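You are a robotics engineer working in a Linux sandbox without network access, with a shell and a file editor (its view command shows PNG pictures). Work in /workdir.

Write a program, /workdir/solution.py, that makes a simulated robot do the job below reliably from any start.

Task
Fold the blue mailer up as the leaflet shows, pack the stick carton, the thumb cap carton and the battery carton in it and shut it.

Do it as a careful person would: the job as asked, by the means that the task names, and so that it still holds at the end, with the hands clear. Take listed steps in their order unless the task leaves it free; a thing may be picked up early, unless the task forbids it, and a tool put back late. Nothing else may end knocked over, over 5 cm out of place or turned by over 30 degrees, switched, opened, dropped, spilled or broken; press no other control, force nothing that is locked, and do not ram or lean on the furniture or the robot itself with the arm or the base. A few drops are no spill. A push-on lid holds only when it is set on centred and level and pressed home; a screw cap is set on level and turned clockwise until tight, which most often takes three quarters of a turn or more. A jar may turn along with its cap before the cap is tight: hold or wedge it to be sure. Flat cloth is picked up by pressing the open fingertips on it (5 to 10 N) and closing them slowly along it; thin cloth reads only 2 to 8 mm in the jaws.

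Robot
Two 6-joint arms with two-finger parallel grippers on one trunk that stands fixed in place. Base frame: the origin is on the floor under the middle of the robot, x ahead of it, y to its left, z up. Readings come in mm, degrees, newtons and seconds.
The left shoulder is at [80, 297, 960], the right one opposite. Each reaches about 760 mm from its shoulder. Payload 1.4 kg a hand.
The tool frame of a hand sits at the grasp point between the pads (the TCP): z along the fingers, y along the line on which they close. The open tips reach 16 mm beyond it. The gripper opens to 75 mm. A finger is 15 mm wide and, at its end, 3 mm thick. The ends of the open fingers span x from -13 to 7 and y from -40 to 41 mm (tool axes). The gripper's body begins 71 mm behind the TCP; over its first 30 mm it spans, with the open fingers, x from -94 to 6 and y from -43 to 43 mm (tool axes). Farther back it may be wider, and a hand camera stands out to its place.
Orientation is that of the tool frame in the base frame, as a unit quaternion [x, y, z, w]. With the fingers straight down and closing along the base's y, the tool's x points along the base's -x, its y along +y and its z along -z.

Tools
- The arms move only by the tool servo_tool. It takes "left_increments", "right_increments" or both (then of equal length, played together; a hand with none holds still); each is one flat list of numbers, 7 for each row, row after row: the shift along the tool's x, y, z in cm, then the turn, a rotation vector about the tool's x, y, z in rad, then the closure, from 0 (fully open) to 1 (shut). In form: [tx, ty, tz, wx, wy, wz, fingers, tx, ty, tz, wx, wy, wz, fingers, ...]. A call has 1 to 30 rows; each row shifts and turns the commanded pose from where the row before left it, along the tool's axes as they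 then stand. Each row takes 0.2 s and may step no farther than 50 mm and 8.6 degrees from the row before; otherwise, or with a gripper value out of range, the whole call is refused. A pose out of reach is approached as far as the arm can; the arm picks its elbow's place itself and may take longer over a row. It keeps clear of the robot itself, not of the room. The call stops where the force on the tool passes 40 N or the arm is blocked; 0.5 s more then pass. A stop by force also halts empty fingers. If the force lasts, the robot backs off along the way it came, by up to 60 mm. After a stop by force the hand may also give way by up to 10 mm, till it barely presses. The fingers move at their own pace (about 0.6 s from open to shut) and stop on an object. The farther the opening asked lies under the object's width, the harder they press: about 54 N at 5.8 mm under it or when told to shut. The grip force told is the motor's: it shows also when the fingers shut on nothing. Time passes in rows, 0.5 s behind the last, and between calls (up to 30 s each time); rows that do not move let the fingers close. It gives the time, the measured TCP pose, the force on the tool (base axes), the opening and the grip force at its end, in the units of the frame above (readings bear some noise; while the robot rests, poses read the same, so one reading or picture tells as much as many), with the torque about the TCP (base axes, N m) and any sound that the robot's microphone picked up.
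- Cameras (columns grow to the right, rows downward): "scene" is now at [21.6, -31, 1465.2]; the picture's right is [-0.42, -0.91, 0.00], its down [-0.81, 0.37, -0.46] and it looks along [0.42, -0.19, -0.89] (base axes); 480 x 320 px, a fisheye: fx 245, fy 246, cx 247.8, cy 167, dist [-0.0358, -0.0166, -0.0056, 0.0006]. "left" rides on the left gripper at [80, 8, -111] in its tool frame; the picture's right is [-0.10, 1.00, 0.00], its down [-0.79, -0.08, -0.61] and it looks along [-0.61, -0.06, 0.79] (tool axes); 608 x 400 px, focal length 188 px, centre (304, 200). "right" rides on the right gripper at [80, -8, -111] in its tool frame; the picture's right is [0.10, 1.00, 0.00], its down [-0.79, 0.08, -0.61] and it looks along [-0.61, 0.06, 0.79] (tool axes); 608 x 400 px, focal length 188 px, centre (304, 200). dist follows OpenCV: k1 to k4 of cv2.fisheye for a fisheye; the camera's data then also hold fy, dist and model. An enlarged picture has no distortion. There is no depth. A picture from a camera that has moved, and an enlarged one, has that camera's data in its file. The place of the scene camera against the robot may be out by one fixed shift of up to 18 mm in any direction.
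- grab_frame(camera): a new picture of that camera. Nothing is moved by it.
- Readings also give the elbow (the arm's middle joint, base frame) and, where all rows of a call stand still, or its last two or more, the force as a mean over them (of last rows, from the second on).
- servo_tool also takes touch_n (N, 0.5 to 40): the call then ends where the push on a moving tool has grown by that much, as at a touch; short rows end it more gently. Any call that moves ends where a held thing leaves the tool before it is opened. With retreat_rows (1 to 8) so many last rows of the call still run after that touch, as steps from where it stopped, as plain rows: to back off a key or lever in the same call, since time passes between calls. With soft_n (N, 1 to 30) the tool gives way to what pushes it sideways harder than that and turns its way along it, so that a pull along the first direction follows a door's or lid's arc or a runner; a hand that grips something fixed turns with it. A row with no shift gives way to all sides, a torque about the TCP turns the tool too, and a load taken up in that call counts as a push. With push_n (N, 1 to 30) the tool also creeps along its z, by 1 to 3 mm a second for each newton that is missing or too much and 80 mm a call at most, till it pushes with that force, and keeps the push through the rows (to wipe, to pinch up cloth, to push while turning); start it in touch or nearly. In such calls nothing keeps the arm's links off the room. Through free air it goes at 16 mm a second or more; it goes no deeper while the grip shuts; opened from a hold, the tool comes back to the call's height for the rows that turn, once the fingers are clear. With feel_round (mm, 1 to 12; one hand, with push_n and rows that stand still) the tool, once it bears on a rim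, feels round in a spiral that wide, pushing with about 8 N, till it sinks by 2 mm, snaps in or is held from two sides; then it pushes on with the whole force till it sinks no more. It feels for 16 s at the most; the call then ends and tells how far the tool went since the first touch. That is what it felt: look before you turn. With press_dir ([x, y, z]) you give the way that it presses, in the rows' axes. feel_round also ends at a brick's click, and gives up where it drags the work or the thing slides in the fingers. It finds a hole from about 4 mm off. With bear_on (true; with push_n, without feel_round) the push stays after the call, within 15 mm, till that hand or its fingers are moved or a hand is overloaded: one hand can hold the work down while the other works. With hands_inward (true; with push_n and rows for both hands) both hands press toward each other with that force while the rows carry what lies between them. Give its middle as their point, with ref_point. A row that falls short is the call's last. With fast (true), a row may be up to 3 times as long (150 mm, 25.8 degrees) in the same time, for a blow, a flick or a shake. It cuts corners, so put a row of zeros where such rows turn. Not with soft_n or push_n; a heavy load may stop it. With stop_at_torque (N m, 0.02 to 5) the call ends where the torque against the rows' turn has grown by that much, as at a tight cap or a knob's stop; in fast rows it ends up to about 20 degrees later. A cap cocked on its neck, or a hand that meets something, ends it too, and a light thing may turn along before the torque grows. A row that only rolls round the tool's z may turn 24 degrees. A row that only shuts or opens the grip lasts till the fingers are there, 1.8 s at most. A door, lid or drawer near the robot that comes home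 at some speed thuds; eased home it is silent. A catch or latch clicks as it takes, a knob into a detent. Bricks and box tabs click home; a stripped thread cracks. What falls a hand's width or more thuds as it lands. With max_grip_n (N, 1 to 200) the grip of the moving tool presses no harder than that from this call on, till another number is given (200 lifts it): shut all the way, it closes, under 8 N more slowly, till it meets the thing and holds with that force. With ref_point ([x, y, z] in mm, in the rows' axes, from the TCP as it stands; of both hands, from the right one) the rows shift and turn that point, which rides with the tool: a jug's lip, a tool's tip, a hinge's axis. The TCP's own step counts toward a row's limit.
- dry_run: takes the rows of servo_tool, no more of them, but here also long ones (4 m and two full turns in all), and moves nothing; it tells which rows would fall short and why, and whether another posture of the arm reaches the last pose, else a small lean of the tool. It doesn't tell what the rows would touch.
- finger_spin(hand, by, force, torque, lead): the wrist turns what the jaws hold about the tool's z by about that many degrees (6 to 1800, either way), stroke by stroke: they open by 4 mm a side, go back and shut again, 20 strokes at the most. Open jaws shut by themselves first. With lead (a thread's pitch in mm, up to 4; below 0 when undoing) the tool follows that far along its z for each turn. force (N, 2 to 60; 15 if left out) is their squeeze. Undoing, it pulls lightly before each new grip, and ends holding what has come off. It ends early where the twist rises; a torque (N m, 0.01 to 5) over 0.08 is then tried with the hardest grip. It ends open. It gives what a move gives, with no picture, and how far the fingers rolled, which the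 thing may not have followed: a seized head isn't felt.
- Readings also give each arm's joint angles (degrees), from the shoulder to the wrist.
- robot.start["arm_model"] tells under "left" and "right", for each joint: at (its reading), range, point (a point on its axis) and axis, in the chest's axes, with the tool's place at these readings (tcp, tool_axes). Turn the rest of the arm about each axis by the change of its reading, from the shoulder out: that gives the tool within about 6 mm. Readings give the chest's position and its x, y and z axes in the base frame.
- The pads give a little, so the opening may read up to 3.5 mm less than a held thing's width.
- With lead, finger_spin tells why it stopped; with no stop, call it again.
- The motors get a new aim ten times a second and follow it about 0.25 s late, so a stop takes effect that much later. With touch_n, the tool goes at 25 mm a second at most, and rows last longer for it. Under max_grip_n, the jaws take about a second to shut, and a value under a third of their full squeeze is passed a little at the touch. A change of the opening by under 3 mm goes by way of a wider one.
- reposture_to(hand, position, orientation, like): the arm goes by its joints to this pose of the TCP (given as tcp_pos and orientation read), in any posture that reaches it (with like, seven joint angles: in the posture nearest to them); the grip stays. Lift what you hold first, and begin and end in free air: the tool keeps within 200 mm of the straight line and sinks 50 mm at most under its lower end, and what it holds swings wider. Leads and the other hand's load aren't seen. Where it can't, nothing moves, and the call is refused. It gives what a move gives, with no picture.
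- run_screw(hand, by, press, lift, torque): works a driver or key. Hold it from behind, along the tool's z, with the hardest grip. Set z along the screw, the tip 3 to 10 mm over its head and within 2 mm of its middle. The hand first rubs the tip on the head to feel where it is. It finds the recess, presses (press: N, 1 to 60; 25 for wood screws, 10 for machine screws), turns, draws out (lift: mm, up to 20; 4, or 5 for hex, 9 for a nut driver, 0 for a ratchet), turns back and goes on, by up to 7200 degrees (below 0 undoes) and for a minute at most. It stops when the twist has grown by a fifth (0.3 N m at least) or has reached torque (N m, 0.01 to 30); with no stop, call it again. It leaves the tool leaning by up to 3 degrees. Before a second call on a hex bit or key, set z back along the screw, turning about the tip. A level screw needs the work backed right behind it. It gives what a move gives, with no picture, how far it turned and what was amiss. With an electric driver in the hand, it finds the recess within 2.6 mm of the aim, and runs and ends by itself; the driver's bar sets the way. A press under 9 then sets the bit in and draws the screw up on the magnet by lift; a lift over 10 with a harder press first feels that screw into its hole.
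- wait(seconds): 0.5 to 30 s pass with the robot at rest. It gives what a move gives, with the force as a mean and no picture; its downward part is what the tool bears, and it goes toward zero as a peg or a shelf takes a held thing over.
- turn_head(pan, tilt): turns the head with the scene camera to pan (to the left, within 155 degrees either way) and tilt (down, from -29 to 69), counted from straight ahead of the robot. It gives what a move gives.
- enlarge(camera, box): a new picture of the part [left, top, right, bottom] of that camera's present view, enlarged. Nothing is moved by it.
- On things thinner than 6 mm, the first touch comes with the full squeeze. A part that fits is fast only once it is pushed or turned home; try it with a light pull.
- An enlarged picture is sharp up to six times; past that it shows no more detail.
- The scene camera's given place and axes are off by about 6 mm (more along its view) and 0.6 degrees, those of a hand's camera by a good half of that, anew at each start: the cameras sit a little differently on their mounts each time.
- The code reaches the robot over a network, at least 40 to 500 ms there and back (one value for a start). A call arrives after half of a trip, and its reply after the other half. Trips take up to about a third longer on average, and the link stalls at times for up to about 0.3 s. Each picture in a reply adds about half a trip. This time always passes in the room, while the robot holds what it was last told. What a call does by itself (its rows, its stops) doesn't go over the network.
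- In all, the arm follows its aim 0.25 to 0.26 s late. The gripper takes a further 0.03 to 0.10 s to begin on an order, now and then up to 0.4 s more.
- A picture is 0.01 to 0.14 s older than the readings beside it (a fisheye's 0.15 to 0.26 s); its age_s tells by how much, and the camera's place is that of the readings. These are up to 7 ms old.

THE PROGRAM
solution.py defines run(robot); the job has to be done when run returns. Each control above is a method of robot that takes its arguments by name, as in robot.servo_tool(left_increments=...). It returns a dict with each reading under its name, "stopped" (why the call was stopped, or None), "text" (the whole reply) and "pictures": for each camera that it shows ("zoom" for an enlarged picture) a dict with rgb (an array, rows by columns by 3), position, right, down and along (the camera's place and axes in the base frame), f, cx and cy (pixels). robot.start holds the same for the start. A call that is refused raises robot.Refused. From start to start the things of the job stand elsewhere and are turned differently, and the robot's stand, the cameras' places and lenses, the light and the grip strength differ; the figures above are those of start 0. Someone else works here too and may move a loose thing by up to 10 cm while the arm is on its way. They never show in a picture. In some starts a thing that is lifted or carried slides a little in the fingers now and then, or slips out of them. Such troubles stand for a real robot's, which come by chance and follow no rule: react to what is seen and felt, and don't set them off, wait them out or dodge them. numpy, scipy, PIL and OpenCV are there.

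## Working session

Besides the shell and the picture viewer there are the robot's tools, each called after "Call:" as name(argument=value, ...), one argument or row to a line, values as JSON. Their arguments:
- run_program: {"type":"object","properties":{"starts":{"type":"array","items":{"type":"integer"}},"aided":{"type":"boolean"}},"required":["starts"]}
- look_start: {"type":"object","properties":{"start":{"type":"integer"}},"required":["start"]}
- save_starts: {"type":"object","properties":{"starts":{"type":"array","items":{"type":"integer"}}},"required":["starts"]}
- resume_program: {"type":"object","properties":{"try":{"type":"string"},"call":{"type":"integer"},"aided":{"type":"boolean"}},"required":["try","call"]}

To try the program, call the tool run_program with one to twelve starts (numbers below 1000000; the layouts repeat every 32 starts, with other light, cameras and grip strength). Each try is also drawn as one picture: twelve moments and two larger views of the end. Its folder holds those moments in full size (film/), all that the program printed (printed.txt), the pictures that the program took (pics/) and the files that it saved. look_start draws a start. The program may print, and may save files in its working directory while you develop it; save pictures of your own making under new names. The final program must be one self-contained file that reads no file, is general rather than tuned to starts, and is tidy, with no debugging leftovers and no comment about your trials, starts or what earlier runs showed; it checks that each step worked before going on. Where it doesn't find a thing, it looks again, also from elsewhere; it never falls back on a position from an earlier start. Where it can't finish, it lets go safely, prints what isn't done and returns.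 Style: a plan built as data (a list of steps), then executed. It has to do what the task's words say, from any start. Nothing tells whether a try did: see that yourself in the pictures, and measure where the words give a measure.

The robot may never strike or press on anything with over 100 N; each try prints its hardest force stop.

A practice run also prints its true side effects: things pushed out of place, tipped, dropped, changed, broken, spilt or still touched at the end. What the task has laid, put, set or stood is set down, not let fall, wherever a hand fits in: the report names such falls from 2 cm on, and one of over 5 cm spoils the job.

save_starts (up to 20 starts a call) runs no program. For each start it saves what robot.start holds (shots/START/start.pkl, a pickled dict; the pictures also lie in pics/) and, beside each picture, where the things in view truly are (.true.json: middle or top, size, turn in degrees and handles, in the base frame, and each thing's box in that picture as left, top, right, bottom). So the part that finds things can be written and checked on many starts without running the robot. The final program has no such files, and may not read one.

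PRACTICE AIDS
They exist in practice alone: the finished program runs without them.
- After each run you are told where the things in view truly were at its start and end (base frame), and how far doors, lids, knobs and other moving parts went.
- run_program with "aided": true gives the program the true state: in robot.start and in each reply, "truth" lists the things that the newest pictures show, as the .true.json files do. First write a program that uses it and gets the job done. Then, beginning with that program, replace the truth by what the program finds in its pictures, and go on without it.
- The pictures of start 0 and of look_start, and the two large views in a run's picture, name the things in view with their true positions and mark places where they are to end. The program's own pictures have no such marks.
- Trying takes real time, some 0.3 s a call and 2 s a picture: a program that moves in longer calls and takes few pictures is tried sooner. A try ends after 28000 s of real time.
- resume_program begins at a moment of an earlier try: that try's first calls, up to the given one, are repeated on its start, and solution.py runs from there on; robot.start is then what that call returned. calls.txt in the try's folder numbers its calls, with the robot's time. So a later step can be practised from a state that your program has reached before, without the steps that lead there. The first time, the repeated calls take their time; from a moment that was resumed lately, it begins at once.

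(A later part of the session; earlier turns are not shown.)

```bash
cd /workdir && wc -l src/* && cat src/p0* src/p1*
```

```text
  107 src/dbg.py
  153 src/p0_geom.py
  223 src/p1_arm.py
  384 src/p2_vision.py
   44 src/p3_calib.py
  214 src/p4_job.py
  343 src/p5_flat.py
  504 src/p6_fold.py
  113 src/p7_plan.py
 2085 total
import itertools
import re

import cv2
import numpy as np
from scipy.optimize import least_squares, minimize
from scipy.spatial.transform import Rotation

HANDS = {"left": 1, "right": -1}
X, Y, Z = np.eye(3)


class Failed(Exception):
    """A step that could not be done."""


# ---------------------------------------------------------------- geometry

def vec(*values):
    return np.hstack(values).astype(float)


def unit(v):
    v = np.asarray(v, float)
    return v / np.linalg.norm(v)


def turn(rotvec):
    """Rotation matrix of a rotation vector in degrees."""
    return cv2.Rodrigues(np.radians(np.asarray(rotvec, float)))[0]


def turn_of(R):
    """Rotation vector, in degrees, of a rotation matrix."""
    return np.degrees(Rotation.from_matrix(R).as_rotvec())


def cos(deg):
    return np.cos(np.radians(deg))


def sin(deg):
    return np.sin(np.radians(deg))


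def heading(v):
    return np.degrees(np.arctan2(v[1], v[0]))


def wrap(deg, period=360):
    return (deg + period / 2) % period - period / 2


def lean(azimuth, tilt):
    """The downward direction, leant by tilt so that it points toward azimuth."""
    return vec(sin(tilt) * cos(azimuth), sin(tilt) * sin(azimuth), -cos(tilt))


def tool_axes(z, x):
    """Tool axes with the fingers along z and the camera's side toward x."""
    z = unit(z)
    y = unit(np.cross(z, x))
    return np.column_stack([np.cross(y, z), y, z])


class Frame:
    """A rigid placement: origin p and axes R."""

    def __init__(self, p=(0, 0, 0), R=np.eye(3)):
        self.p, self.R = np.array(p, float), np.array(R, float)

    def __call__(self, points):
        return np.asarray(points, float) @ self.R.T + self.p

    def __matmul__(self, other):
        return Frame(self(other.p), self.R @ other.R)

    def inverse(self):
        return Frame(-self.R.T @ self.p, self.R.T)

    def toward(self, other, share):
        return Frame(self.p + share * (other.p - self.p), self.R @ turn(share * turn_of(self.R.T @ other.R)))


def level_frame(x, y, z, yaw):
    return Frame((x, y, z), turn(Z * yaw))


# -------------------------------------------------------------- kinematics

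WRIST_TO_TCP = vec(44, 0, 166.3)
TIP = vec(0, 0, 16)
OPENING = 75.0


def shoulder(hand):
    return vec(60, 300 * HANDS[hand], 960)


def chain(hand, q):
    """Tool frame, joint points and joint axes at the angles q."""
    s = HANDS[hand]
    links = (((0, 0, 0), -s * Z, 0), ((20, 0, 0), Y, 0), ((0, 0, 264), Y, 0),
             ((-60, 0, 245), Y, 0), ((0, 0, 74), -s * X, 90), ((0, 0, 0), -s * Z, 0))
    p, R, points, axes = shoulder(hand), np.eye(3), [], []
    for angle, (link, axis, zero) in zip(q, links):
        p = p + R @ link
        points.append(p)
        axes.append(R @ axis)
        R = R @ turn(axis * (angle - zero))
    return Frame(p + R @ WRIST_TO_TCP, R), np.array(points), np.array(axes)


def solve_joints(hand, tool):
    """Joint angles for a tool frame, and how far (degrees) they stay from their limits."""
    s = HANDS[hand]
    wrist = tool(-WRIST_TO_TCP) - shoulder(hand)
    yaw = heading(wrist)
    M = turn(-Z * yaw) @ tool.R
    pitch = wrap(np.degrees(np.arctan2(M[0, 2], M[2, 2])) - 120) + 120
    side = -np.degrees(np.arcsin(np.clip(M[1, 2], -1, 1)))
    roll = np.degrees(np.arctan2(M[1, 0], M[1, 1]))
    r, z = np.hypot(*wrist[:2]) - 20 - 74 * sin(pitch), wrist[2] - 74 * cos(pitch)
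    upper, fore, span = 264.0, 252.24, np.hypot(r, z)
    bend = np.arccos(np.clip((span ** 2 - upper ** 2 - fore ** 2) / (2 * upper * fore), -1, 1))
    lift = np.degrees(np.arctan2(r, z) - np.arctan2(fore * np.sin(bend), upper + fore * np.cos(bend)))
    elbow = np.degrees(bend) + 13.76
    q = vec(-s * yaw, lift, elbow, pitch - lift - elbow, 90 - s * side, -s * roll)
    margin = min(88 - abs(q[3]), 88 - abs(side), 118 - abs(roll), 175 - elbow, (upper + fore - span) / 2)
    return q, margin


HAND_POINTS = np.array([(0, 0, 10), (88, 0, -124), (-70, 0, -85), (-44, 0, -130), (-20, 45, -65), (-20, -45, -65),
                        -WRIST_TO_TCP])
HAND_RADII = vec(0, 3, 24, 15, 0, 0, 15)


def chest_clearance(tool):
    """How far (mm) the hand stays from the robot's chest."""
    points = tool(HAND_POINTS)
    return (np.hypot(np.maximum(points[:, 0] - 135, 0), np.maximum(points[:, 2] - 875, 0)) - 42 - HAND_RADII).min()


def joint_torques(points, axes, at, force):
    return np.cross(axes, at - points) @ force / 1000


def gravity_torques(tool, points, axes):
    masses = ((1.5, points[1:3].mean(0), 2), (1.0, points[2:4].mean(0), 3), (0.45, points[3], 3),
              (0.4, points[4], 4), (0.7, tool((-40, 0, -95)), 6))
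    return sum(joint_torques(points, axes, at, -9.81 * kg * Z) * (np.arange(6) < n) for kg, at, n in masses)


# -------------------------------------------------------------------- arms

STIFFNESS = np.radians([80, 80, 80, 15, 10, 10])
TRAIL = vec(0.22, 0.75, 0.45, 0.33, 0.45, 0.38)
SAG = vec(0, 0.1, 0.1, 0.45, 0.15, 0)


class Aim:
    """A waypoint: a tool frame, the opening and the force that the fingertips are to give."""

    def __init__(self, tool, opening=0.0, force=(0, 0, 0), touch=TIP, step=None):
        self.tool, self.opening, self.force = tool, float(opening), np.array(force, float)
        self.touch, self.step = np.array(touch, float), step

    def slowly(self, step=4):
        return Aim(self.tool, self.opening, self.force, self.touch, step)

    def toward(self, other, share):
        return Aim(self.tool.toward(other.tool, share), self.opening + share * (other.opening - self.opening),
                   self.force + share * (other.force - self.force), self.touch + share * (other.touch - self.touch))

    def shifted(self, shift, force=(0, 0, 0)):
        return Aim(Frame(self.tool.p + shift, self.tool.R), self.opening, force, self.touch)

    def opened(self, opening):
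        return Aim(self.tool, opening, self.force, self.touch)


class Arm:
    """One arm: what it reads, what it was told, and how both differ from where it truly is."""

    def __init__(self, hand, reply):
        self.hand = hand
        self.errors, self.sightings = np.zeros(18), []
        self.read(reply)
        self.settle()

    def read(self, reply):
        self.reading = Frame(reply[self.hand + "_tcp_pos"],
                             Rotation.from_quat(reply[self.hand + "_orientation"]).as_matrix())
        self.opening = reply[self.hand + "_grip_width"]
        self.force = vec(reply[self.hand + "_wrist_force"])

    def settle(self):
        """Take the measured pose as the commanded one, as the robot does after a stop."""
        self.command = self.reading
        self.aim = Aim(self.tool, getattr(self, "aim", self).opening)
        self.joints = solve_joints(self.hand, self.reading)[0]
        self.slack, self.sure = np.zeros(6), False

    def base_error(self, errors):
        pivot = shoulder(self.hand)
        return Frame(pivot + errors[:3], turn(errors[3:6])) @ Frame(-pivot)

    def true_tool(self, reading, errors):
        q = solve_joints(self.hand, reading)[0]
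        q = q + errors[6:12] + SAG * gravity_torques(*chain(self.hand, q))
        return self.base_error(errors) @ chain(self.hand, q)[0]

    def mount_error(self, errors):
        return Frame(errors[12:15], turn(errors[15:18]))

    @property
    def tool(self):
        return self.true_tool(self.reading, self.errors)

    def camera_error(self):
        return self.tool @ self.mount_error(self.errors) @ self.reading.inverse()

    def joints_for(self, tool):
        q, margin = solve_joints(self.hand, self.base_error(self.errors).inverse() @ tool)
        return q - self.errors[6:12] - SAG * gravity_torques(*chain(self.hand, q)), margin

    def margin(self, aims):
        room = []
        for aim in aims:
            q, margin = self.joints_for(aim.tool)
            tool = chain(self.hand, q)[0]
            room.append(min(solve_joints(self.hand, tool)[1], chest_clearance(tool)) if margin > 0 else margin)
        return min(room)

    def swing(self, aim):
        """Waypoints to an aim along a straight line of the joints."""
        start, end = (solve_joints(self.hand, a.tool)[0] for a in (self.aim, aim))
        count = int(np.abs(end - start).max() / 6) + 1
        return [Aim(chain(self.hand, start + (end - start) * i / count)[0], aim.opening, step=45)
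                for i in range(1, count)] + [aim]

    def path(self, aims, usual):
        """The waypoints filled in so that no step is longer than step mm or 6 degrees."""
        filled, last = [], self.aim
        for aim in aims:
            step = aim.step or usual
            length = max(np.linalg.norm(aim.tool.p - last.tool.p) / step,
                         np.linalg.norm(turn_of(last.tool.R.T @ aim.tool.R)) / (step / 5.5 if step > 33 else min(6, step / 3)),
                         np.linalg.norm(aim.force - last.force) / 5)
            count = max(1, int(np.ceil(length - 1e-6)))
            filled += [last.toward(aim, (i + 1) / count) for i in range(count)]
            last = aim
        return filled

    def rows_to(self, aim):
        """Servo rows to one waypoint, leading the joints by their friction and by the wanted force."""
        q = self.joints_for(aim.tool)[0]
        tool, points, axes = chain(self.hand, q)
        self.slack = np.clip(self.slack + 2 * (q - self.joints), -TRAIL, TRAIL)
        lead = joint_torques(points, axes, tool(aim.touch), aim.force) / STIFFNESS
        goal = chain(self.hand, q + self.slack + lead)[0]
        size = max(np.linalg.norm(goal.p - self.command.p) / 48,
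                   np.linalg.norm(turn_of(self.command.R.T @ goal.R)) / 8.4)
        count, start, rows = max(1, int(np.ceil(size))), self.command, []
        for i in range(count):
            following = start.toward(goal, (i + 1) / count)
            step = self.command.inverse() @ following
            rows.append([*step.p / 10, *np.radians(turn_of(step.R)), np.clip(1 - aim.opening / OPENING, 0, 1)])
            self.command = following
        self.aim, self.joints = aim, q
        return rows


class Body:
    """The robot with both arms and its cameras."""

    def __init__(self, robot):
        self.robot = robot
        self.arms = {hand: Arm(hand, robot.start) for hand in HANDS}
        self.head_error = Frame()
        self.gains = {camera: np.ones(3) for camera in ("scene", *HANDS)}
        self.reply, self.wide, self.clicks = robot.start, None, 0

    def ask(self, control, **arguments):
        try:
            return getattr(self.robot, control)(**arguments)
        except self.robot.Refused as refusal:
            self.settle()
            raise Failed(str(refusal))

    def call(self, control, **arguments):
        self.reply = self.ask(control, **arguments)
        self.clicks += "heard: click" in self.reply["text"]
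        for arm in self.arms.values():
            arm.read(self.reply)

    def settle(self):
        for arm in self.arms.values():
            arm.settle()

    def wait(self, seconds):
        self.call("wait", seconds=seconds)

    def move(self, ways, step=30, grip=None):
        """Play lists of waypoints together, one list for each hand named."""
        paths = {hand: self.arms[hand].path(aims, step) for hand, aims in ways.items()}
        for _ in range(6):
            aims = {hand: arm.aim for hand, arm in self.arms.items()}
            reached = self.play(paths, grip)
            if reached is None:
                return
            self.settle()
            if "left the tool" not in (self.reply["stopped"] or ""):
                break
            paths = {hand: paths[hand][reached:] or paths[hand][-1:] if hand in paths else [aims[hand]]
                     for hand in HANDS}
        raise Failed(self.reply["stopped"] or "a pose was out of reach")

    def play(self, paths, grip):
        """Send the rows of these paths; the number of the waypoint at which the robot stopped, if it did."""
        rows, owners = {hand: [] for hand in paths}, []
        for i in range(max(map(len, paths.values()))):
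            for hand, path in paths.items():
                rows[hand] += self.arms[hand].rows_to(path[min(i, len(path) - 1)])
            owners += [i] * (max(map(len, rows.values())) - len(owners))
            for played in rows.values():
                played += [[0] * 6 + played[-1][6:]] * (len(owners) - len(played))
        for first in range(0, len(owners), 30):
            self.call("servo_tool", **({"max_grip_n": grip} if grip else {}), **{
                hand + "_increments": [float(v) for row in played[first:first + 30] for v in row]
                for hand, played in rows.items()})
            if self.reply["stopped"] or "out of reach" in self.reply["text"]:
                row = re.search(r"row (\d+)", self.reply["stopped"] or self.reply["text"])
                return owners[min(first + int(row[1]) - 1, len(owners) - 1)] if row else 0
        return None

    def find_command(self, hand):
        """After a stop the commanded pose is known only roughly: come to rest from two sides and correct it."""
        arm, misses = self.arms[hand], []
        here = arm.aim
        for swing in (1.5, -1.5):
            aside = Aim(chain(hand, solve_joints(hand, here.tool)[0] + swing)[0], here.opening)
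            self.move({hand: [aside, aside, here, here]})
            misses.append(arm.reading @ chain(hand, arm.joints)[0].inverse())
        arm.command, arm.sure = misses[0].toward(misses[1], 0.5) @ arm.command, True

    def picture(self, camera):
        error = self.head_error if camera == "scene" else self.arms[camera].camera_error()
        return View(self.ask("grab_frame", camera=camera)["pictures"][camera], error, self.gains[camera])

    def balanced_picture(self, camera):
        """A picture of the blank, after which this camera's colours are balanced."""
        view = self.picture(camera)
        gain = view.card_gain()
        self.gains[camera] = self.gains[camera] * gain
        view.balance(gain)
        return view

    def face(self, pan, tilt):
        self.call("turn_head", pan=pan, tilt=tilt)
        self.wide = self.balanced_picture("scene")

    def close_up(self, point, radius):
        """An enlarged picture from the head of what lies within radius of a point."""
        middle = self.wide.project(point)
        half = self.wide.f * radius / np.linalg.norm(point - self.wide.frame.p)
        height, width = self.wide.rgb.shape[:2]
        box = np.clip(vec(middle - half, middle + half), 0, (width, height) * 2)
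        data = self.ask("enlarge", camera="scene", box=[int(v) for v in box])["pictures"]["zoom"]
        return View(data, self.head_error, self.gains["scene"])

    def correct_head(self, change):
        self.head_error = change @ self.head_error
        self.wide.frame = change @ self.wide.frame
```

```bash
cd /workdir && cat src/p2*
```

```text
# ------------------------------------------------------ the mailer's shape

BOARD = 3.0
MIRROR = np.diag([-1.0, 1, 1])
SIDES = {"right": 1, "left": -1}


def hinge(point, axis, angle):
    return Frame(point, turn(axis * angle)) @ Frame(-vec(point))


class Panel:
    """One piece of the blank between creases. The mailer's axes: x to the right, y toward the lid, z up."""

    def __init__(self, parent, outline):
        """The outline runs from one end of the crease round to the other, with the card on its left."""
        self.parent, self.outline = parent, np.array(outline, np.float32)
        self.pivot = vec(outline[0], BOARD / 2)
        self.axis = unit(vec(outline[-1], BOARD / 2) - self.pivot) * -1
        self.low = self.outline.min(0) - 2
        self.mask = np.zeros(np.int32(self.outline.max(0) - self.low + 4)[::-1], np.uint8)
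        cv2.fillPoly(self.mask, [np.int32(np.round(self.outline - self.low))], 1)

    def covers(self, points):
        cells = np.clip(np.round(points[..., :2] - self.low), 0, np.array(self.mask.shape[::-1]) - 1).astype(int)
        return self.mask[cells[..., 1], cells[..., 0]] > 0

    def find_cut_edges(self, others):
        """Points along the edges that join no other panel, each with its outward direction and its length."""
        found = []
        for a, b in zip(self.outline, np.roll(self.outline, -1, 0)):
            length = np.linalg.norm(b - a)
            count, out = int(np.ceil(length / 4)), vec((b - a)[1], (a - b)[0], 0) / length
            for point in (vec(a + (b - a) * (i + 0.5) / count, BOARD / 2) for i in range(count)):
                if not any(other.covers(point + 0.9 * out) for other in others):
                    found.append(vec(point, out * length / count))
        self.edge, self.out = np.split(np.reshape(found, (-1, 6)), 2, axis=1)


def mailer_panels():
    def mirrored(half):
        return [(-x, y) for x, y in half[::-1]]

    ear = [(85, 54.5), (128, 54.5), (132, 58), (132, 104), (107, 118.5), (85, 120)]
    front = [(0.1, -111.5), (7.4, -114.6), (10.5, -122.3), (85, -122.3), (85, -51.5)]
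    tuck = [(72, 221.9)] + [(50 + 22 * cos(a), 263.7 + 22 * sin(a)) for a in np.linspace(0, 90, 5)]
    shapes = {"base": (None, [(88.2, -51.5), (88.2, 51.5), (-88.2, 51.5), (-88.2, -51.5)]),
              "front": ("base", mirrored(front) + front),
              "back": ("base", [(85, 51.5), (85, 122.3), (-85, 122.3), (-85, 51.5)]),
              "lid": ("back", [(76.7, 122.3), (76.7, 221.9), (-76.7, 221.9), (-76.7, 122.3)]),
              "tuck": ("lid", tuck + mirrored(tuck))}
    sided = {"front ear": ("front", [(x, -y) for x, y in ear[::-1]]), "back ear": ("back", ear),
             "wall": ("base", [(88.2, -53), (159.3, -53), (159.3, 53), (88.2, 53)]),
             "top": ("wall", [(159.3, -48.5), (166.1, -48.3), (166.1, 48.3), (159.3, 48.5)]),
             "inner": ("top", [(166.1, -48.3), (235, -45.5), (235, 45.5), (166.1, 48.3)]),
             "wing": ("lid", [(76.7, 124.5), (88, 125.5), (100, 130), (112, 137.5), (125, 149.5), (138.5, 166),
                              (138.5, 192.5), (76.7, 214)])}
    for hand, side in SIDES.items():
        for name, (parent, outline) in sided.items():
            shapes[f"{hand} {name}"] = (f"{hand} {parent}" if parent in sided else parent,
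                                        outline if side > 0 else mirrored(outline))
    panels = {name: Panel(*shape) for name, shape in shapes.items()}
    for panel in panels.values():
        panel.find_cut_edges([other for other in panels.values() if other is not panel])
    return panels


PANELS = mailer_panels()


def panel_frames(box, angles):
    """Where each panel lies, as a placement of the flat blank."""
    frames = {}
    for name, panel in PANELS.items():
        frames[name] = frames[panel.parent] @ hinge(panel.pivot, panel.axis, angles[name]) if panel.parent else box
    return frames


# ------------------------------------------------------------------ vision

CARD_COLOUR = vec(60, 87, 118)


class View:
    """A picture with its camera, its colours balanced so that the mailer's card has its usual blue."""

    def __init__(self, data, error, gain):
        self.f, self.scale = data["f"], vec(data["f"], data.get("fy", data["f"]))
        self.centre = vec(data["cx"], data["cy"])
        self.dist = data["dist"] if data.get("model") == "fisheye" else None
        axes = Rotation.from_matrix(np.column_stack([data["right"], data["down"], data["along"]])).as_matrix()
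        self.frame = error @ Frame(data["position"], axes)
        self.rgb = cv2.GaussianBlur(data["rgb"].astype(np.float32), (0, 0), 0.7)
        self.balance(gain)

    def balance(self, gain):
        self.rgb *= gain
        self.blue, self.red = self.contrast(2, 0), self.contrast(0, 1)
        brown = (self.blue < -0.2) & (self.red > 0) & (self.red < 0.21) & (self.rgb[..., 0] > 80)
        self.wood_red, self.wood_light = ((np.median(self.red[brown]), np.median(self.rgb[brown, 0]))
                                          if brown.sum() > 5000 else (0.12, 140))

    def contrast(self, first, second):
        a, b = self.rgb[..., first], self.rgb[..., second]
        return (a - b) / (a + b + 25)

    def project(self, points):
        c = (np.asarray(points, float) - self.frame.p) @ self.frame.R
        if self.dist is None:
            gain = 1 / np.maximum(c[..., 2:], 1e-3)
        else:
            r = np.linalg.norm(c[..., :2], axis=-1, keepdims=True) + 1e-9
            angle = np.arctan2(r, c[..., 2:])
            gain = angle * np.polyval([*self.dist[::-1], 1], angle ** 2) / r
        return self.centre + self.scale * gain * c[..., :2]

    def sample(self, image, points):
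        pixels = np.atleast_3d(self.project(points).T).T
        grid = (np.clip(pixels, -1e4, 1e4) - 0.5).astype(np.float32)
        return cv2.remap(image, grid[..., 0], grid[..., 1], cv2.INTER_LINEAR).reshape(points.shape[:-1] + image.shape[2:])

    def fill(self, canvas, points):
        cv2.fillPoly(canvas, [np.int32((np.clip(self.project(points), -1e4, 1e4) - 0.5) * 16)], 1, shift=4)

    def card_gain(self):
        """The colour gains that would give the blue card in this picture its usual colour."""
        card = self.rgb[self.blue > 0.15]
        return CARD_COLOUR / np.median(card, 0) if len(card) > 300 else np.ones(3)

    def robot(self):
        """The wide grey patches of the picture."""
        grey = np.uint8((self.blue > -0.2) & (self.blue < 0.11) & (self.red > -0.11))
        return cv2.dilate(cv2.morphologyEx(grey, cv2.MORPH_OPEN, np.ones((7, 7))), np.ones((5, 5))) > 0

    def wood(self):
        return (self.blue < -0.2) & (self.red > 0) & ~self.carton("orange") & (self.rgb[..., 0] > 80)

    def carton(self, colour, light=0.85):
        """The pixels of this colour; white ones are at least this light, compared with the table."""
        if colour == "orange":
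            return self.red > 1.5 * self.wood_red + 0.005
        if colour == "green":
            return (self.red < -0.1) & (self.contrast(1, 2) > 0.06)
        return (np.abs(self.blue) < 0.15) & (self.red > -0.06) & (self.rgb.min(2) > light * self.wood_light)

    def blueness(self):
        """From 1 on blue card to -1 off it."""
        return np.clip(np.minimum(self.blue - 0.13, 2 * self.contrast(2, 1) - 0.05) / 0.1, -1, 1)

    def same_as(self, earlier):
        """The patches that look as they did in an earlier picture from the same place."""
        pixels = np.moveaxis(np.indices(self.blue.shape)[::-1], 0, -1) + 0.5
        rays = np.dstack([(pixels - self.centre) / self.scale, np.ones(self.blue.shape)])
        before = earlier.sample(earlier.rgb, earlier.frame.p + rays @ self.frame.R.T)
        now, before = (cv2.GaussianBlur(image, (0, 0), 1.5) for image in (self.rgb, before))
        alike = np.abs(now - before).max(2) < 6 + 0.12 * before.max(2)
        return cv2.morphologyEx(np.uint8(alike), cv2.MORPH_OPEN, np.ones((5, 5))) > 0

    def card(self, backdrop=None):
        """The blueness, but 0 where the robot or a carton may hide the mailer, and never card on the backdrop."""
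        cartons = cv2.erode(np.uint8(self.carton("orange") | self.carton("green")), np.ones((3, 3)))
        blueness = self.blueness()
        card = blueness * ~(self.robot() | (cv2.dilate(cartons, np.ones((11, 11))) > 0) & (blueness < 0))
        if backdrop:
            card = np.where(self.same_as(backdrop), -1.0 * (card <= 0), card)
        return card.astype(np.float32)

    def as_backdrop(self, blank):
        """This picture with the flat blank and all that is nearer than its middle blacked out."""
        hidden = draw_mailer(self, panel_frames(blank, dict.fromkeys(PANELS, 0)), self.blue.shape)[0]
        hidden[int(self.project(blank.p)[1]):] = 1
        self.rgb[cv2.dilate(hidden, np.ones((9, 9))) > 0] = 0
        return self


def climb(score, start, steps, rounds=4):
    """The best values near start, found by steps (one for each value, or rows of them) halved from round to round."""
    best, top, steps = vec(start), score(vec(start)), np.diag(steps) if np.ndim(steps) == 1 else np.array(steps)
    for _ in range(rounds):
        for _ in range(8):
            before = top
            for step in steps:
                for trial in (best + step, best - step):
                    value = score(trial)
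                    if value > top:
                        best, top = trial, value
                        break
            if top == before:
                break
        steps = steps / 2
    return best, top


def draw_mailer(view, frames, shape):
    """The blue faces that the camera sees, as a mask; and the cut edges that it sees, with their areas in pixels."""
    canvas, points, areas, owners = np.zeros(shape, np.float32), [], [], []
    eyes = {name: frame.inverse()(view.frame.p) for name, frame in frames.items()}
    for name, panel in PANELS.items():
        height = np.full((len(panel.outline), 1), BOARD * (eyes[name][2] > 0))
        view.fill(canvas, frames[name](np.hstack([panel.outline, height])))
        sight = eyes[name] - panel.edge
        points.append(frames[name](panel.edge))
        areas.append(BOARD * view.f ** 2 * (sight * panel.out).sum(1) / np.linalg.norm(sight, axis=1) ** 3)
        owners += [name] * len(sight)
    points, areas, owners = np.vstack(points), np.concatenate(areas), np.array(owners)
    points, areas, owners = points[areas > 0], areas[areas > 0], owners[areas > 0]
    for name, panel in PANELS.items():
        local = frames[name].inverse()(points)
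        share = (BOARD / 2 - local[:, 2]) / (eyes[name][2] - local[:, 2] + 1e-9)
        crossing = local + share[:, None] * (eyes[name] - local)
        areas = areas * ~((share > 0.002) & (share < 1) & panel.covers(crossing) & (owners != name))
    return canvas, points, areas


def mailer_match(view, card, box, angles):
    """How many more blue pixels than others the mailer's faces cover, were it so placed and folded."""
    canvas, points, areas = draw_mailer(view, panel_frames(box, angles), card.shape)
    return float(np.vdot(canvas, card) - areas @ (view.sample(canvas, points) * view.sample(card, points)))


def fit_mailer(sights, box, angles, doubts):
    """Fit the mailer's place and the angles named in doubts (each with its range) to views and their card."""
    names = list(doubts)
    expected = vec(0, 0, 0, [angles[name] for name in names])

    def state(values):
        return box @ level_frame(*values[:2], 0, values[2]), {**angles, **dict(zip(names, values[3:]))}

    def score(values):
        match = sum(mailer_match(view, card, *state(values)) for view, card in sights)
        return match - 0.5 * np.abs(values - expected).sum()

    def scan(best):
        for i, name in enumerate(names):
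            best = max([best] + [vec(best[:3 + i], angle, best[4 + i:]) for angle in np.arange(*doubts[name], 3)],
                       key=score)
        return best

    def refine(best, size):
        simplex = np.vstack([best, best + size * np.diag(vec(1, 1, 0.3, [1.5] * len(names)))])
        return minimize(lambda values: -score(values), best, method="Nelder-Mead",
                        options={"initial_simplex": simplex, "xatol": 0.3, "fatol": 5, "maxfev": 130}).x

    moved = scan(climb(score, expected, vec(8, 8, 3, [8] * len(names)), 2)[0])
    best = max(refine(moved, 4), refine(scan(expected), 4), key=score)
    return state(refine(scan(best), 1.5))


def find_edges(view, points, normals, reach):
    """For each model point: its pixel, the outward direction, how far off blue meets wood, and if it does."""
    pixels = view.project(points)
    along = view.project(points + 0.5 * np.cross(Z, normals)) - pixels
    out = along[:, ::-1] * (1, -1) / (np.linalg.norm(along, axis=1, keepdims=True) + 1e-9)
    out *= np.sign(((view.project(points + 0.5 * normals) - pixels) * out).sum(1, keepdims=True))
    steps = np.arange(-reach - 3, reach + 3.01, 0.5)
    grid = (np.clip(pixels[:, None] + out[:, None] * steps[:, None], -1e4, 1e4) - 0.5).astype(np.float32)
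    blue = cv2.remap(view.blue, grid[..., 0], grid[..., 1], cv2.INTER_LINEAR)
    drop = (blue[:, 4:-8] - blue[:, 8:-4]) * (blue[:, :-12] > 0.12) * (blue[:, 12:] < -0.05)
    drop *= 1 - 0.5 * (steps[6:-6] / reach) ** 2
    best = np.clip(drop.argmax(1), 1, drop.shape[1] - 2)
    before, peak, after = (drop[np.arange(len(best)), best + i] for i in (-1, 0, 1))
    fine = 0.25 * (before - after) / np.minimum(before - 2 * peak + after, -1e-3) * (before > 0) * (after > 0)
    ahead = (points - view.frame.p) @ view.frame.R[:, 2] > 20
    return pixels, out, steps[6:-6][best] + np.clip(fine, -0.5, 0.5), (peak > 0.1) & ahead


def fit_flat(view, blank, reaches=(45, 45, 30, 20, 12, 8, 5, 4, 3, 3)):
    """Lay the flat blank's outline on a picture: its frame, the fit's information and the edge points met."""
    points = np.vstack([panel.edge for panel in PANELS.values()])
    normals = np.vstack([panel.out for panel in PANELS.values()])
    normals /= np.linalg.norm(normals, axis=1, keepdims=True)
    free = ~np.any([panel.covers(points + 4 * normals) for panel in PANELS.values()], axis=0)
    points, normals = points[free] + Z * BOARD / 2, normals[free]
    for reach in reaches:
        placed = blank(points)
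        pixels, out, miss, found = find_edges(view, placed, normals @ blank.R.T, reach)
        if found.sum() < 20:
            return blank, np.zeros((6, 6)), 0
        moves = [axis for axis in np.eye(3)] + [np.cross(axis, placed - blank.p) / 100 for axis in np.eye(3)]
        J = np.column_stack([((view.project(placed + 0.1 * m) - pixels) * out).sum(1) * 10 for m in moves])
        change = np.zeros(6)
        for _ in range(6):
            weight = found / (1 + ((miss - J @ change) / max(0.5, reach / 6)) ** 2)
            information = (J.T * weight) @ J
            change = np.linalg.solve(information + np.eye(6) * 0.003 * reach, (J.T * weight) @ miss)
        blank = Frame(blank.p + change[:3], turn(np.degrees(change[3:] / 100)) @ blank.R)
    return blank, information, int((found & (np.abs(miss - J @ change) < 1)).sum())


class Table:
    """The table top as a map seen from above, in square cells."""

    CELL, CORNER, SHAPE = 4, vec(100, -500), (225, 300)

    def __init__(self, height):
        self.height = height
        cells = np.moveaxis(np.indices(self.SHAPE), 0, -1)
        self.points = np.dstack([self.CORNER + self.CELL * cells, np.full(self.SHAPE, height)])
        self.top, self.front, self.right = None, None, None

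    def seen(self, view, mask, above=0):
        return view.sample(mask.astype(np.float32), self.points + above * Z)

    def fill(self, canvas, points):
        cv2.fillPoly(canvas, [np.int32((points[:, :2] - self.CORNER)[:, ::-1] / self.CELL * 16)], 1, shift=4)

    def sample(self, canvas, points):
        cells = np.clip(np.round((points[:, :2] - self.CORNER) / self.CELL), 0, np.array(self.SHAPE) - 1).astype(int)
        return canvas[cells[:, 0], cells[:, 1]]

    def under_blank(self, blanks):
        canvas = np.zeros(self.SHAPE, np.uint8)
        for blank in blanks:
            for panel in PANELS.values():
                self.fill(canvas, blank(np.pad(panel.outline, ((0, 0), (0, 1)))))
        return canvas

    def find_blank(self, view):
        """Roughly where the flat blank lies, or None."""
        weights, pad = self.seen(view, view.card()), 80
        middle = self.points[pad, pad]
        padded, found = np.pad(weights, pad), []
        for yaw in range(-180, 180, 4):
            shape = self.under_blank([level_frame(*middle, yaw)])[:2 * pad + 1, :2 * pad + 1].astype(np.float32)
            _, best, _, (column, row) = cv2.minMaxLoc(cv2.matchTemplate(padded, shape, cv2.TM_CCORR))
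            found.append((best / shape.sum(), yaw, row, column))
        share, yaw, row, column = max(found)
        return level_frame(*self.points[row, column], yaw) if share > 0.5 else None

    def measure(self, view):
        """Find the free table top and its front and right edges."""
        wood = cv2.morphologyEx(np.uint8(self.seen(view, view.wood()) > 0.5), cv2.MORPH_OPEN, np.ones((3, 3)))
        _, labels, stats, _ = cv2.connectedComponentsWithStats(wood)
        rows, columns = np.nonzero(wood * (stats[labels, cv2.CC_STAT_AREA] > 600))
        if len(rows) < 2000:
            raise Failed("the table is not in sight")
        self.front = self.points[np.argmax(np.bincount(rows) > 20), 0, 0]
        self.right = self.points[0, np.argmax(np.bincount(columns) > 20), 1]
        self.top = np.zeros(self.SHAPE, np.uint8)
        for column in set(columns):
            self.top[rows.min():rows[columns == column].max() + 1, column] = 1

    def find_carton(self, view, carton):
        """Roughly where a carton lies: a spot of its colour with table or mailer round it; or None."""
        def mean(image, width):
            return cv2.blur(image, (width // self.CELL,) * 2)

        colour = self.seen(view, view.carton(carton.colour), carton.size[2])
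        ground = self.seen(view, view.wood() | (view.blue > 0.15))
        score = (mean(colour, 36) - 2 * mean(colour, 108)) * (mean(ground, 108) > 0.25) * self.top
        _, best, _, (column, row) = cv2.minMaxLoc(score)
        return self.points[row, column] if best > 0.15 else None


class Carton:
    """One of the cartons to be packed; its frame has x along its length and lies under its middle."""

    def __init__(self, name, colour, size):
        self.name, self.colour, self.size, self.frame = name, colour, vec(size), None

    def corners(self, frame):
        return frame(self.size * [(x, y, z) for x in (-0.5, 0.5) for y in (-0.5, 0.5) for z in (0, 1)])

    def outline(self, grown):
        return (self.size / 2 + vec(grown, 0)) * [(-1, -1, 0), (1, -1, 0), (1, 1, 0), (-1, 1, 0)]

    def footprint(self, grown):
        return (self.size / 2 + vec(grown, 0)) * [(x, y, 0) for x in (-1, -0.5, 0, 0.5, 1) for y in (-1, 0, 1)]

    def fit(self, view, near):
        """Find the carton in a picture, about a point under it; its frame, or None if it is not there."""
        own = cv2.morphologyEx(np.uint8(view.carton(self.colour, 0.5)), cv2.MORPH_CLOSE, np.ones((7, 7))) > 0
        weights = np.where(own, 1, -1.0 * (view.wood() | (view.blue > 0.15))).astype(np.float32)

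        def mask(values):
            canvas = np.zeros(own.shape, np.float32)
            pixels = (view.project(self.corners(level_frame(*values[:2], near[2], values[2]))) - 0.5) * 16
            return cv2.fillConvexPoly(canvas, cv2.convexHull(np.int32(np.clip(pixels, -1e5, 1e5))), 1, shift=4)

        best, top = max((climb(lambda values: np.vdot(mask(values), weights), (*near[:2], yaw), (10, 10, 12), 5)
                         for yaw in (0, 45, 90, 135)), key=lambda found: found[1])
        return level_frame(*best[:2], near[2], best[2]) if top > 0.45 * mask(best).sum() > 0 else None
```

```bash
cd /workdir && cat src/p3* src/p4*
```

```text
# ------------------------------------------------------------- calibration

ERROR_SPREAD = np.repeat([15, 1.2, 2.5, 2.5, 3.5, 0.35], 3)
OUTLOOKS = ((0, 0, 10), (-80, 90, 35), (80, -90, 35), (0, 0, 45), (-80, -90, 20), (0, 180, 15), (80, 90, 20))


def calibrate(arm):
    """Fit the arm's errors to where its camera saw the blank from several poses."""
    def misses(errors):
        terms = [errors / ERROR_SPREAD]
        for blank, reading, seen, root in arm.sightings:
            expected = arm.true_tool(reading, errors) @ arm.mount_error(errors) @ seen
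            terms.append(root @ vec(expected.p - blank.p, np.radians(turn_of(expected.R @ blank.R.T)) * 100))
        return np.concatenate(terms)
    arm.errors = least_squares(misses, arm.errors, x_scale=ERROR_SPREAD, loss="soft_l1", f_scale=2).x
    arm.aim = Aim(arm.true_tool(chain(arm.hand, arm.joints)[0], arm.errors), arm.aim.opening)


def sight_blank(body, arm, blank):
    """Note where the hand's camera sees the blank, and how surely, and calibrate the arm anew."""
    seen, information, count = fit_flat(body.balanced_picture(arm.hand), blank)
    if count < 85:
        return
    lever = np.eye(6)
    lever[:3, 3:] = np.cross(np.eye(3), blank.p - arm.tool.p).T / 100
    spread = np.linalg.inv(information / 2.5 + 1e-6 * np.eye(6)) + lever @ np.diag([0.25] * 3 + [0.06] * 3) @ lever.T
    arm.sightings.append((blank, arm.reading, arm.reading.inverse() @ arm.camera_error().inverse() @ seen,
                          np.linalg.cholesky(np.linalg.inv(spread)).T))
    calibrate(arm)


def outlook(arm, blank, roll, azimuth, tilt):
    """A pose over the blank with this roll and lean, as near its middle as the arm reaches; or None."""
    side = HANDS[arm.hand]
    for back in np.arange(0, 0.6, 0.06):
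        place = blank((0, 20, 90))
        place[:2] += back * (shoulder(arm.hand) - place)[:2]
        out = heading(place - shoulder(arm.hand))
        aim = Aim(Frame(place, tool_axes(lean(out + side * azimuth, tilt), turn(Z * (out + side * roll)) @ -X)))
        if arm.margin([aim]) > 6:
            return aim
    return None


# ------------------------------------------------------- hands at the work

ALONG, ACROSS = tool_axes(-Z, X), tool_axes(-Z, -Y)
HEEL = vec(7, 0, 16)
STILL = np.zeros(3)
FULL_GRIP = 200


def turned(R, **angles):
    """Tool axes turned about the mailer's axes, one after the other."""
    for axis, angle in angles.items():
        R = turn(np.eye(3)["xyz".index(axis)] * angle) @ R
    return R


class Hold:
    """A way of holding the mailer down: a pinch on a panel this thick or, with no thickness, a press."""

    def __init__(self, point, R, force, opening, thickness=0, touch=TIP, way=((0, 0, 100), (0, 0, 12))):
        self.point, self.R, self.force, self.touch = vec(point), R, force, vec(touch)
        self.opening, self.thickness, self.way = opening, thickness, [vec(shift) for shift in way]


class Hand:
    """One hand at work on the mailer. Poses are written for the right hand and mirrored for the left."""

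    def __init__(self, job, name):
        self.job, self.name, self.side = job, name, SIDES[name]
        self.arm, self.hold, self.anchor = job.body.arms[name], None, None

    @property
    def other(self):
        return self.job.left if self.side > 0 else self.job.right

    def aim(self, point, R, opening=0, force=STILL, touch=TIP):
        """The waypoint that puts the tool's point touch at a point of the mailer."""
        if self.side < 0:
            point, force = MIRROR @ vec(point), MIRROR @ vec(force)
            R, touch = MIRROR @ R * (1, -1, 1), vec(touch) * (1, -1, 1)
        box = self.anchor or self.job.box
        return Aim(box @ Frame(point, R) @ Frame(-vec(touch)), opening, box.R @ vec(force), touch)

    def go(self, aims, step=30, grip=None):
        self.job.body.move({self.name: aims}, step, grip)

    def reach(self, aims):
        """These waypoints, with a swing through the air to the first."""
        return self.arm.swing(aims[0]) + aims[1:]

    def miss(self):
        """How far the fingertips are from where they are to be, in the axes that poses are written in."""
        aim = self.arm.aim
        return (self.arm.tool(aim.touch) - aim.tool(aim.touch)) @ self.job.box.R * (self.side, 1, 1)

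    def parking(self):
        return self.arm.swing(Aim(Frame((270, -400 * self.side, 970), tool_axes(-Z, -X))))

    def park(self):
        self.release()
        way = self.parking()
        if np.linalg.norm(way[-1].tool.p - self.arm.aim.tool.p) > 0.1:
            self.go(way)
        if not self.arm.sure:
            self.job.body.find_command(self.name)

    def free(self):
        """Let go, and be ready for exact work."""
        self.release()
        if not self.arm.sure:
            self.park()

    def holding(self, force=0, shift=STILL, opening=None, **angles):
        hold = self.hold
        if opening is None:
            opening = 0 if hold.thickness else hold.opening
        return self.aim(hold.point + shift, turned(hold.R, **angles), opening, -force * Z, hold.touch)

    def pinches(self, thickness=BOARD):
        return thickness - 2.2 < self.arm.opening < thickness + 2.5

    def begin(self, hold):
        self.hold, self.anchor = hold, self.job.box

    def take(self, hold):
        """Take this hold, unless the hand has it, and bear down."""
        if self.hold is not hold:
            self.free()
            self.begin(hold)
            way = self.reach([self.holding(0, shift, hold.opening) for shift in hold.way])
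            if hold.thickness:
                way += [self.holding(opening=hold.opening).slowly(10)]
                way += [self.holding(opening=width) for width in (25, 12, 0, 0, 0)]
            else:
                way += [self.holding(2).slowly(), self.holding(5)]
            self.go(way, grip=FULL_GRIP)
        self.bear_down()

    def relieve(self, hold, doubts=()):
        """Have the other hand take this hold, so that this hand is free."""
        self.other.take(hold)
        if self.hold:
            self.free()
            self.job.look(doubts)

    def bear_down(self):
        if self.hold.thickness and not self.pinches(self.hold.thickness):
            self.release()
            raise Failed("the fingers have not got the card")
        self.go([self.holding(self.hold.force)])
        if not self.hold.thickness and self.miss()[2] < -20:
            self.release()
            raise Failed("the fingertips have slid off the card")

    def release(self):
        if self.hold:
            opening = self.hold.thickness + 22 if self.hold.thickness else None
            way = [self.holding()] * 2 + [self.holding(opening=opening)] * 3 * bool(opening)
            way += [self.holding(0, shift, opening) for shift in self.hold.way[::-1]]
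            self.hold = self.anchor = None
            self.go(way, grip=FULL_GRIP)

    def follow(self, box):
        """Tie the hold to where the mailer is seen, keeping the spot of the panel that the fingers are on."""
        self.anchor = box
        aim = self.holding()
        offset = self.arm.tool(aim.touch) - aim.tool(aim.touch)
        offset[2] = np.clip(offset[2], 0, 8) if self.hold.thickness else 0
        if self.hold.thickness:
            offset -= aim.tool.R[:, 1] * (offset @ aim.tool.R[:, 1])
        self.anchor = Frame(box.p + offset, box.R)

    def back_off(self):
        """After a step that went wrong: open a little, draw back along the fingers and rise."""
        self.hold = self.anchor = None
        tool = self.arm.tool
        if tool.p[2] > self.job.table.height + 200:
            return
        here = Aim(tool, min(OPENING, self.arm.opening + 14))
        back = here.shifted(-50 * tool.R[:, 2])
        self.go([here] * 3 + [back.slowly(12), back.shifted(Z * 70)], grip=FULL_GRIP)


class Job:
    """The robot and what it knows of the table, the mailer and the cartons."""

    def __init__(self, robot):
        self.body = Body(robot)
        self.right, self.left = Hand(self, "right"), Hand(self, "left")
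        self.hands = (self.right, self.left)
        self.table, self.box, self.home = Table(USUAL_TABLE), None, STILL
        self.angles = dict.fromkeys(PANELS, 0.0)
        self.cartons = [Carton("stick carton", "orange", (62, 36, 17)),
                        Carton("thumb cap carton", "green", (52, 40, 16)),
                        Carton("battery carton", "white", (56, 36, 16))]
        self.packed, self.carried, self.curled = [], None, set()
        self.work_area, self.backdrop, self.head_poses = None, None, itertools.cycle(HEAD_POSES)

    def together(self, way, step=30):
        self.body.move({hand.name: way(hand) for hand in self.hands}, step)

    def station(self, x, y, from_front, from_right):
        """A place for the mailer: this far from the robot, or as much farther as the table's edges ask for."""
        return level_frame(max(x + self.home[0], self.table.front + from_front),
                           max(y + self.home[1], self.table.right + from_right), self.table.height, -90)

    def is_at(self, station, reach, angle):
        return (np.linalg.norm(self.box.p - station.p) < reach
                and abs(turn_of(self.box.R @ station.R.T)[2]) < angle)

    def look_at_blank(self):
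        """Find the flat blank. Its known size and its lying level correct the head's camera."""
        for attempt in range(3):
            if attempt or self.box is None:
                self.box = self.table.find_blank(self.body.picture("scene"))
            if self.box is not None:
                view = self.body.close_up(self.box((0, 60, 0)), 290)
                seen, _, count = fit_flat(view, self.box)
                if count > 250:
                    self.box = level_frame(*seen.p[:2], self.table.height, heading(seen.R[:, 0]))
                    self.body.correct_head(self.box @ seen.inverse())
                    view.frame = self.box @ seen.inverse() @ view.frame
                    self.backdrop = view.as_backdrop(self.box)
                    return
        raise Failed("the flat blank is not in sight")

    def look(self, doubts=(), others=()):
        """See where the mailer stands and how the panels named in doubts, each with its range, are folded."""
        view = self.body.close_up(self.box((0, 40, 40)), 250)
        self.box, self.angles = fit_mailer([(view, view.card(self.backdrop)), *others], self.box, self.angles,
                                           dict(doubts))
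        for hand in self.hands:
            if hand.hold:
                hand.follow(self.box)

    def look_for(self, carton):
        """Find a carton on the table."""
        near = self.table.find_carton(self.body.picture("scene"), carton)
        carton.frame = None if near is None else carton.fit(self.body.close_up(near, 130), near)
        for place in LOOKOUTS:
            if carton.frame is None:
                self.right.go(self.right.reach([Aim(Frame(place, tool_axes(lean(20, 25), -X)))] * 2))
                view = self.body.picture("right")
                near = self.table.find_carton(view, carton)
                carton.frame = None if near is None else carton.fit(view, near)
                self.right.park()
        if carton.frame is None:
            raise Failed(f"the {carton.name} is not in sight")


USUAL_TABLE = 740.0
HEAD_POSES = ((3, 62), (3, 56), (25, 58), (-20, 58))
LOOKOUTS = ((470, -170, 930), (560, -90, 930), (380, -250, 930))
```

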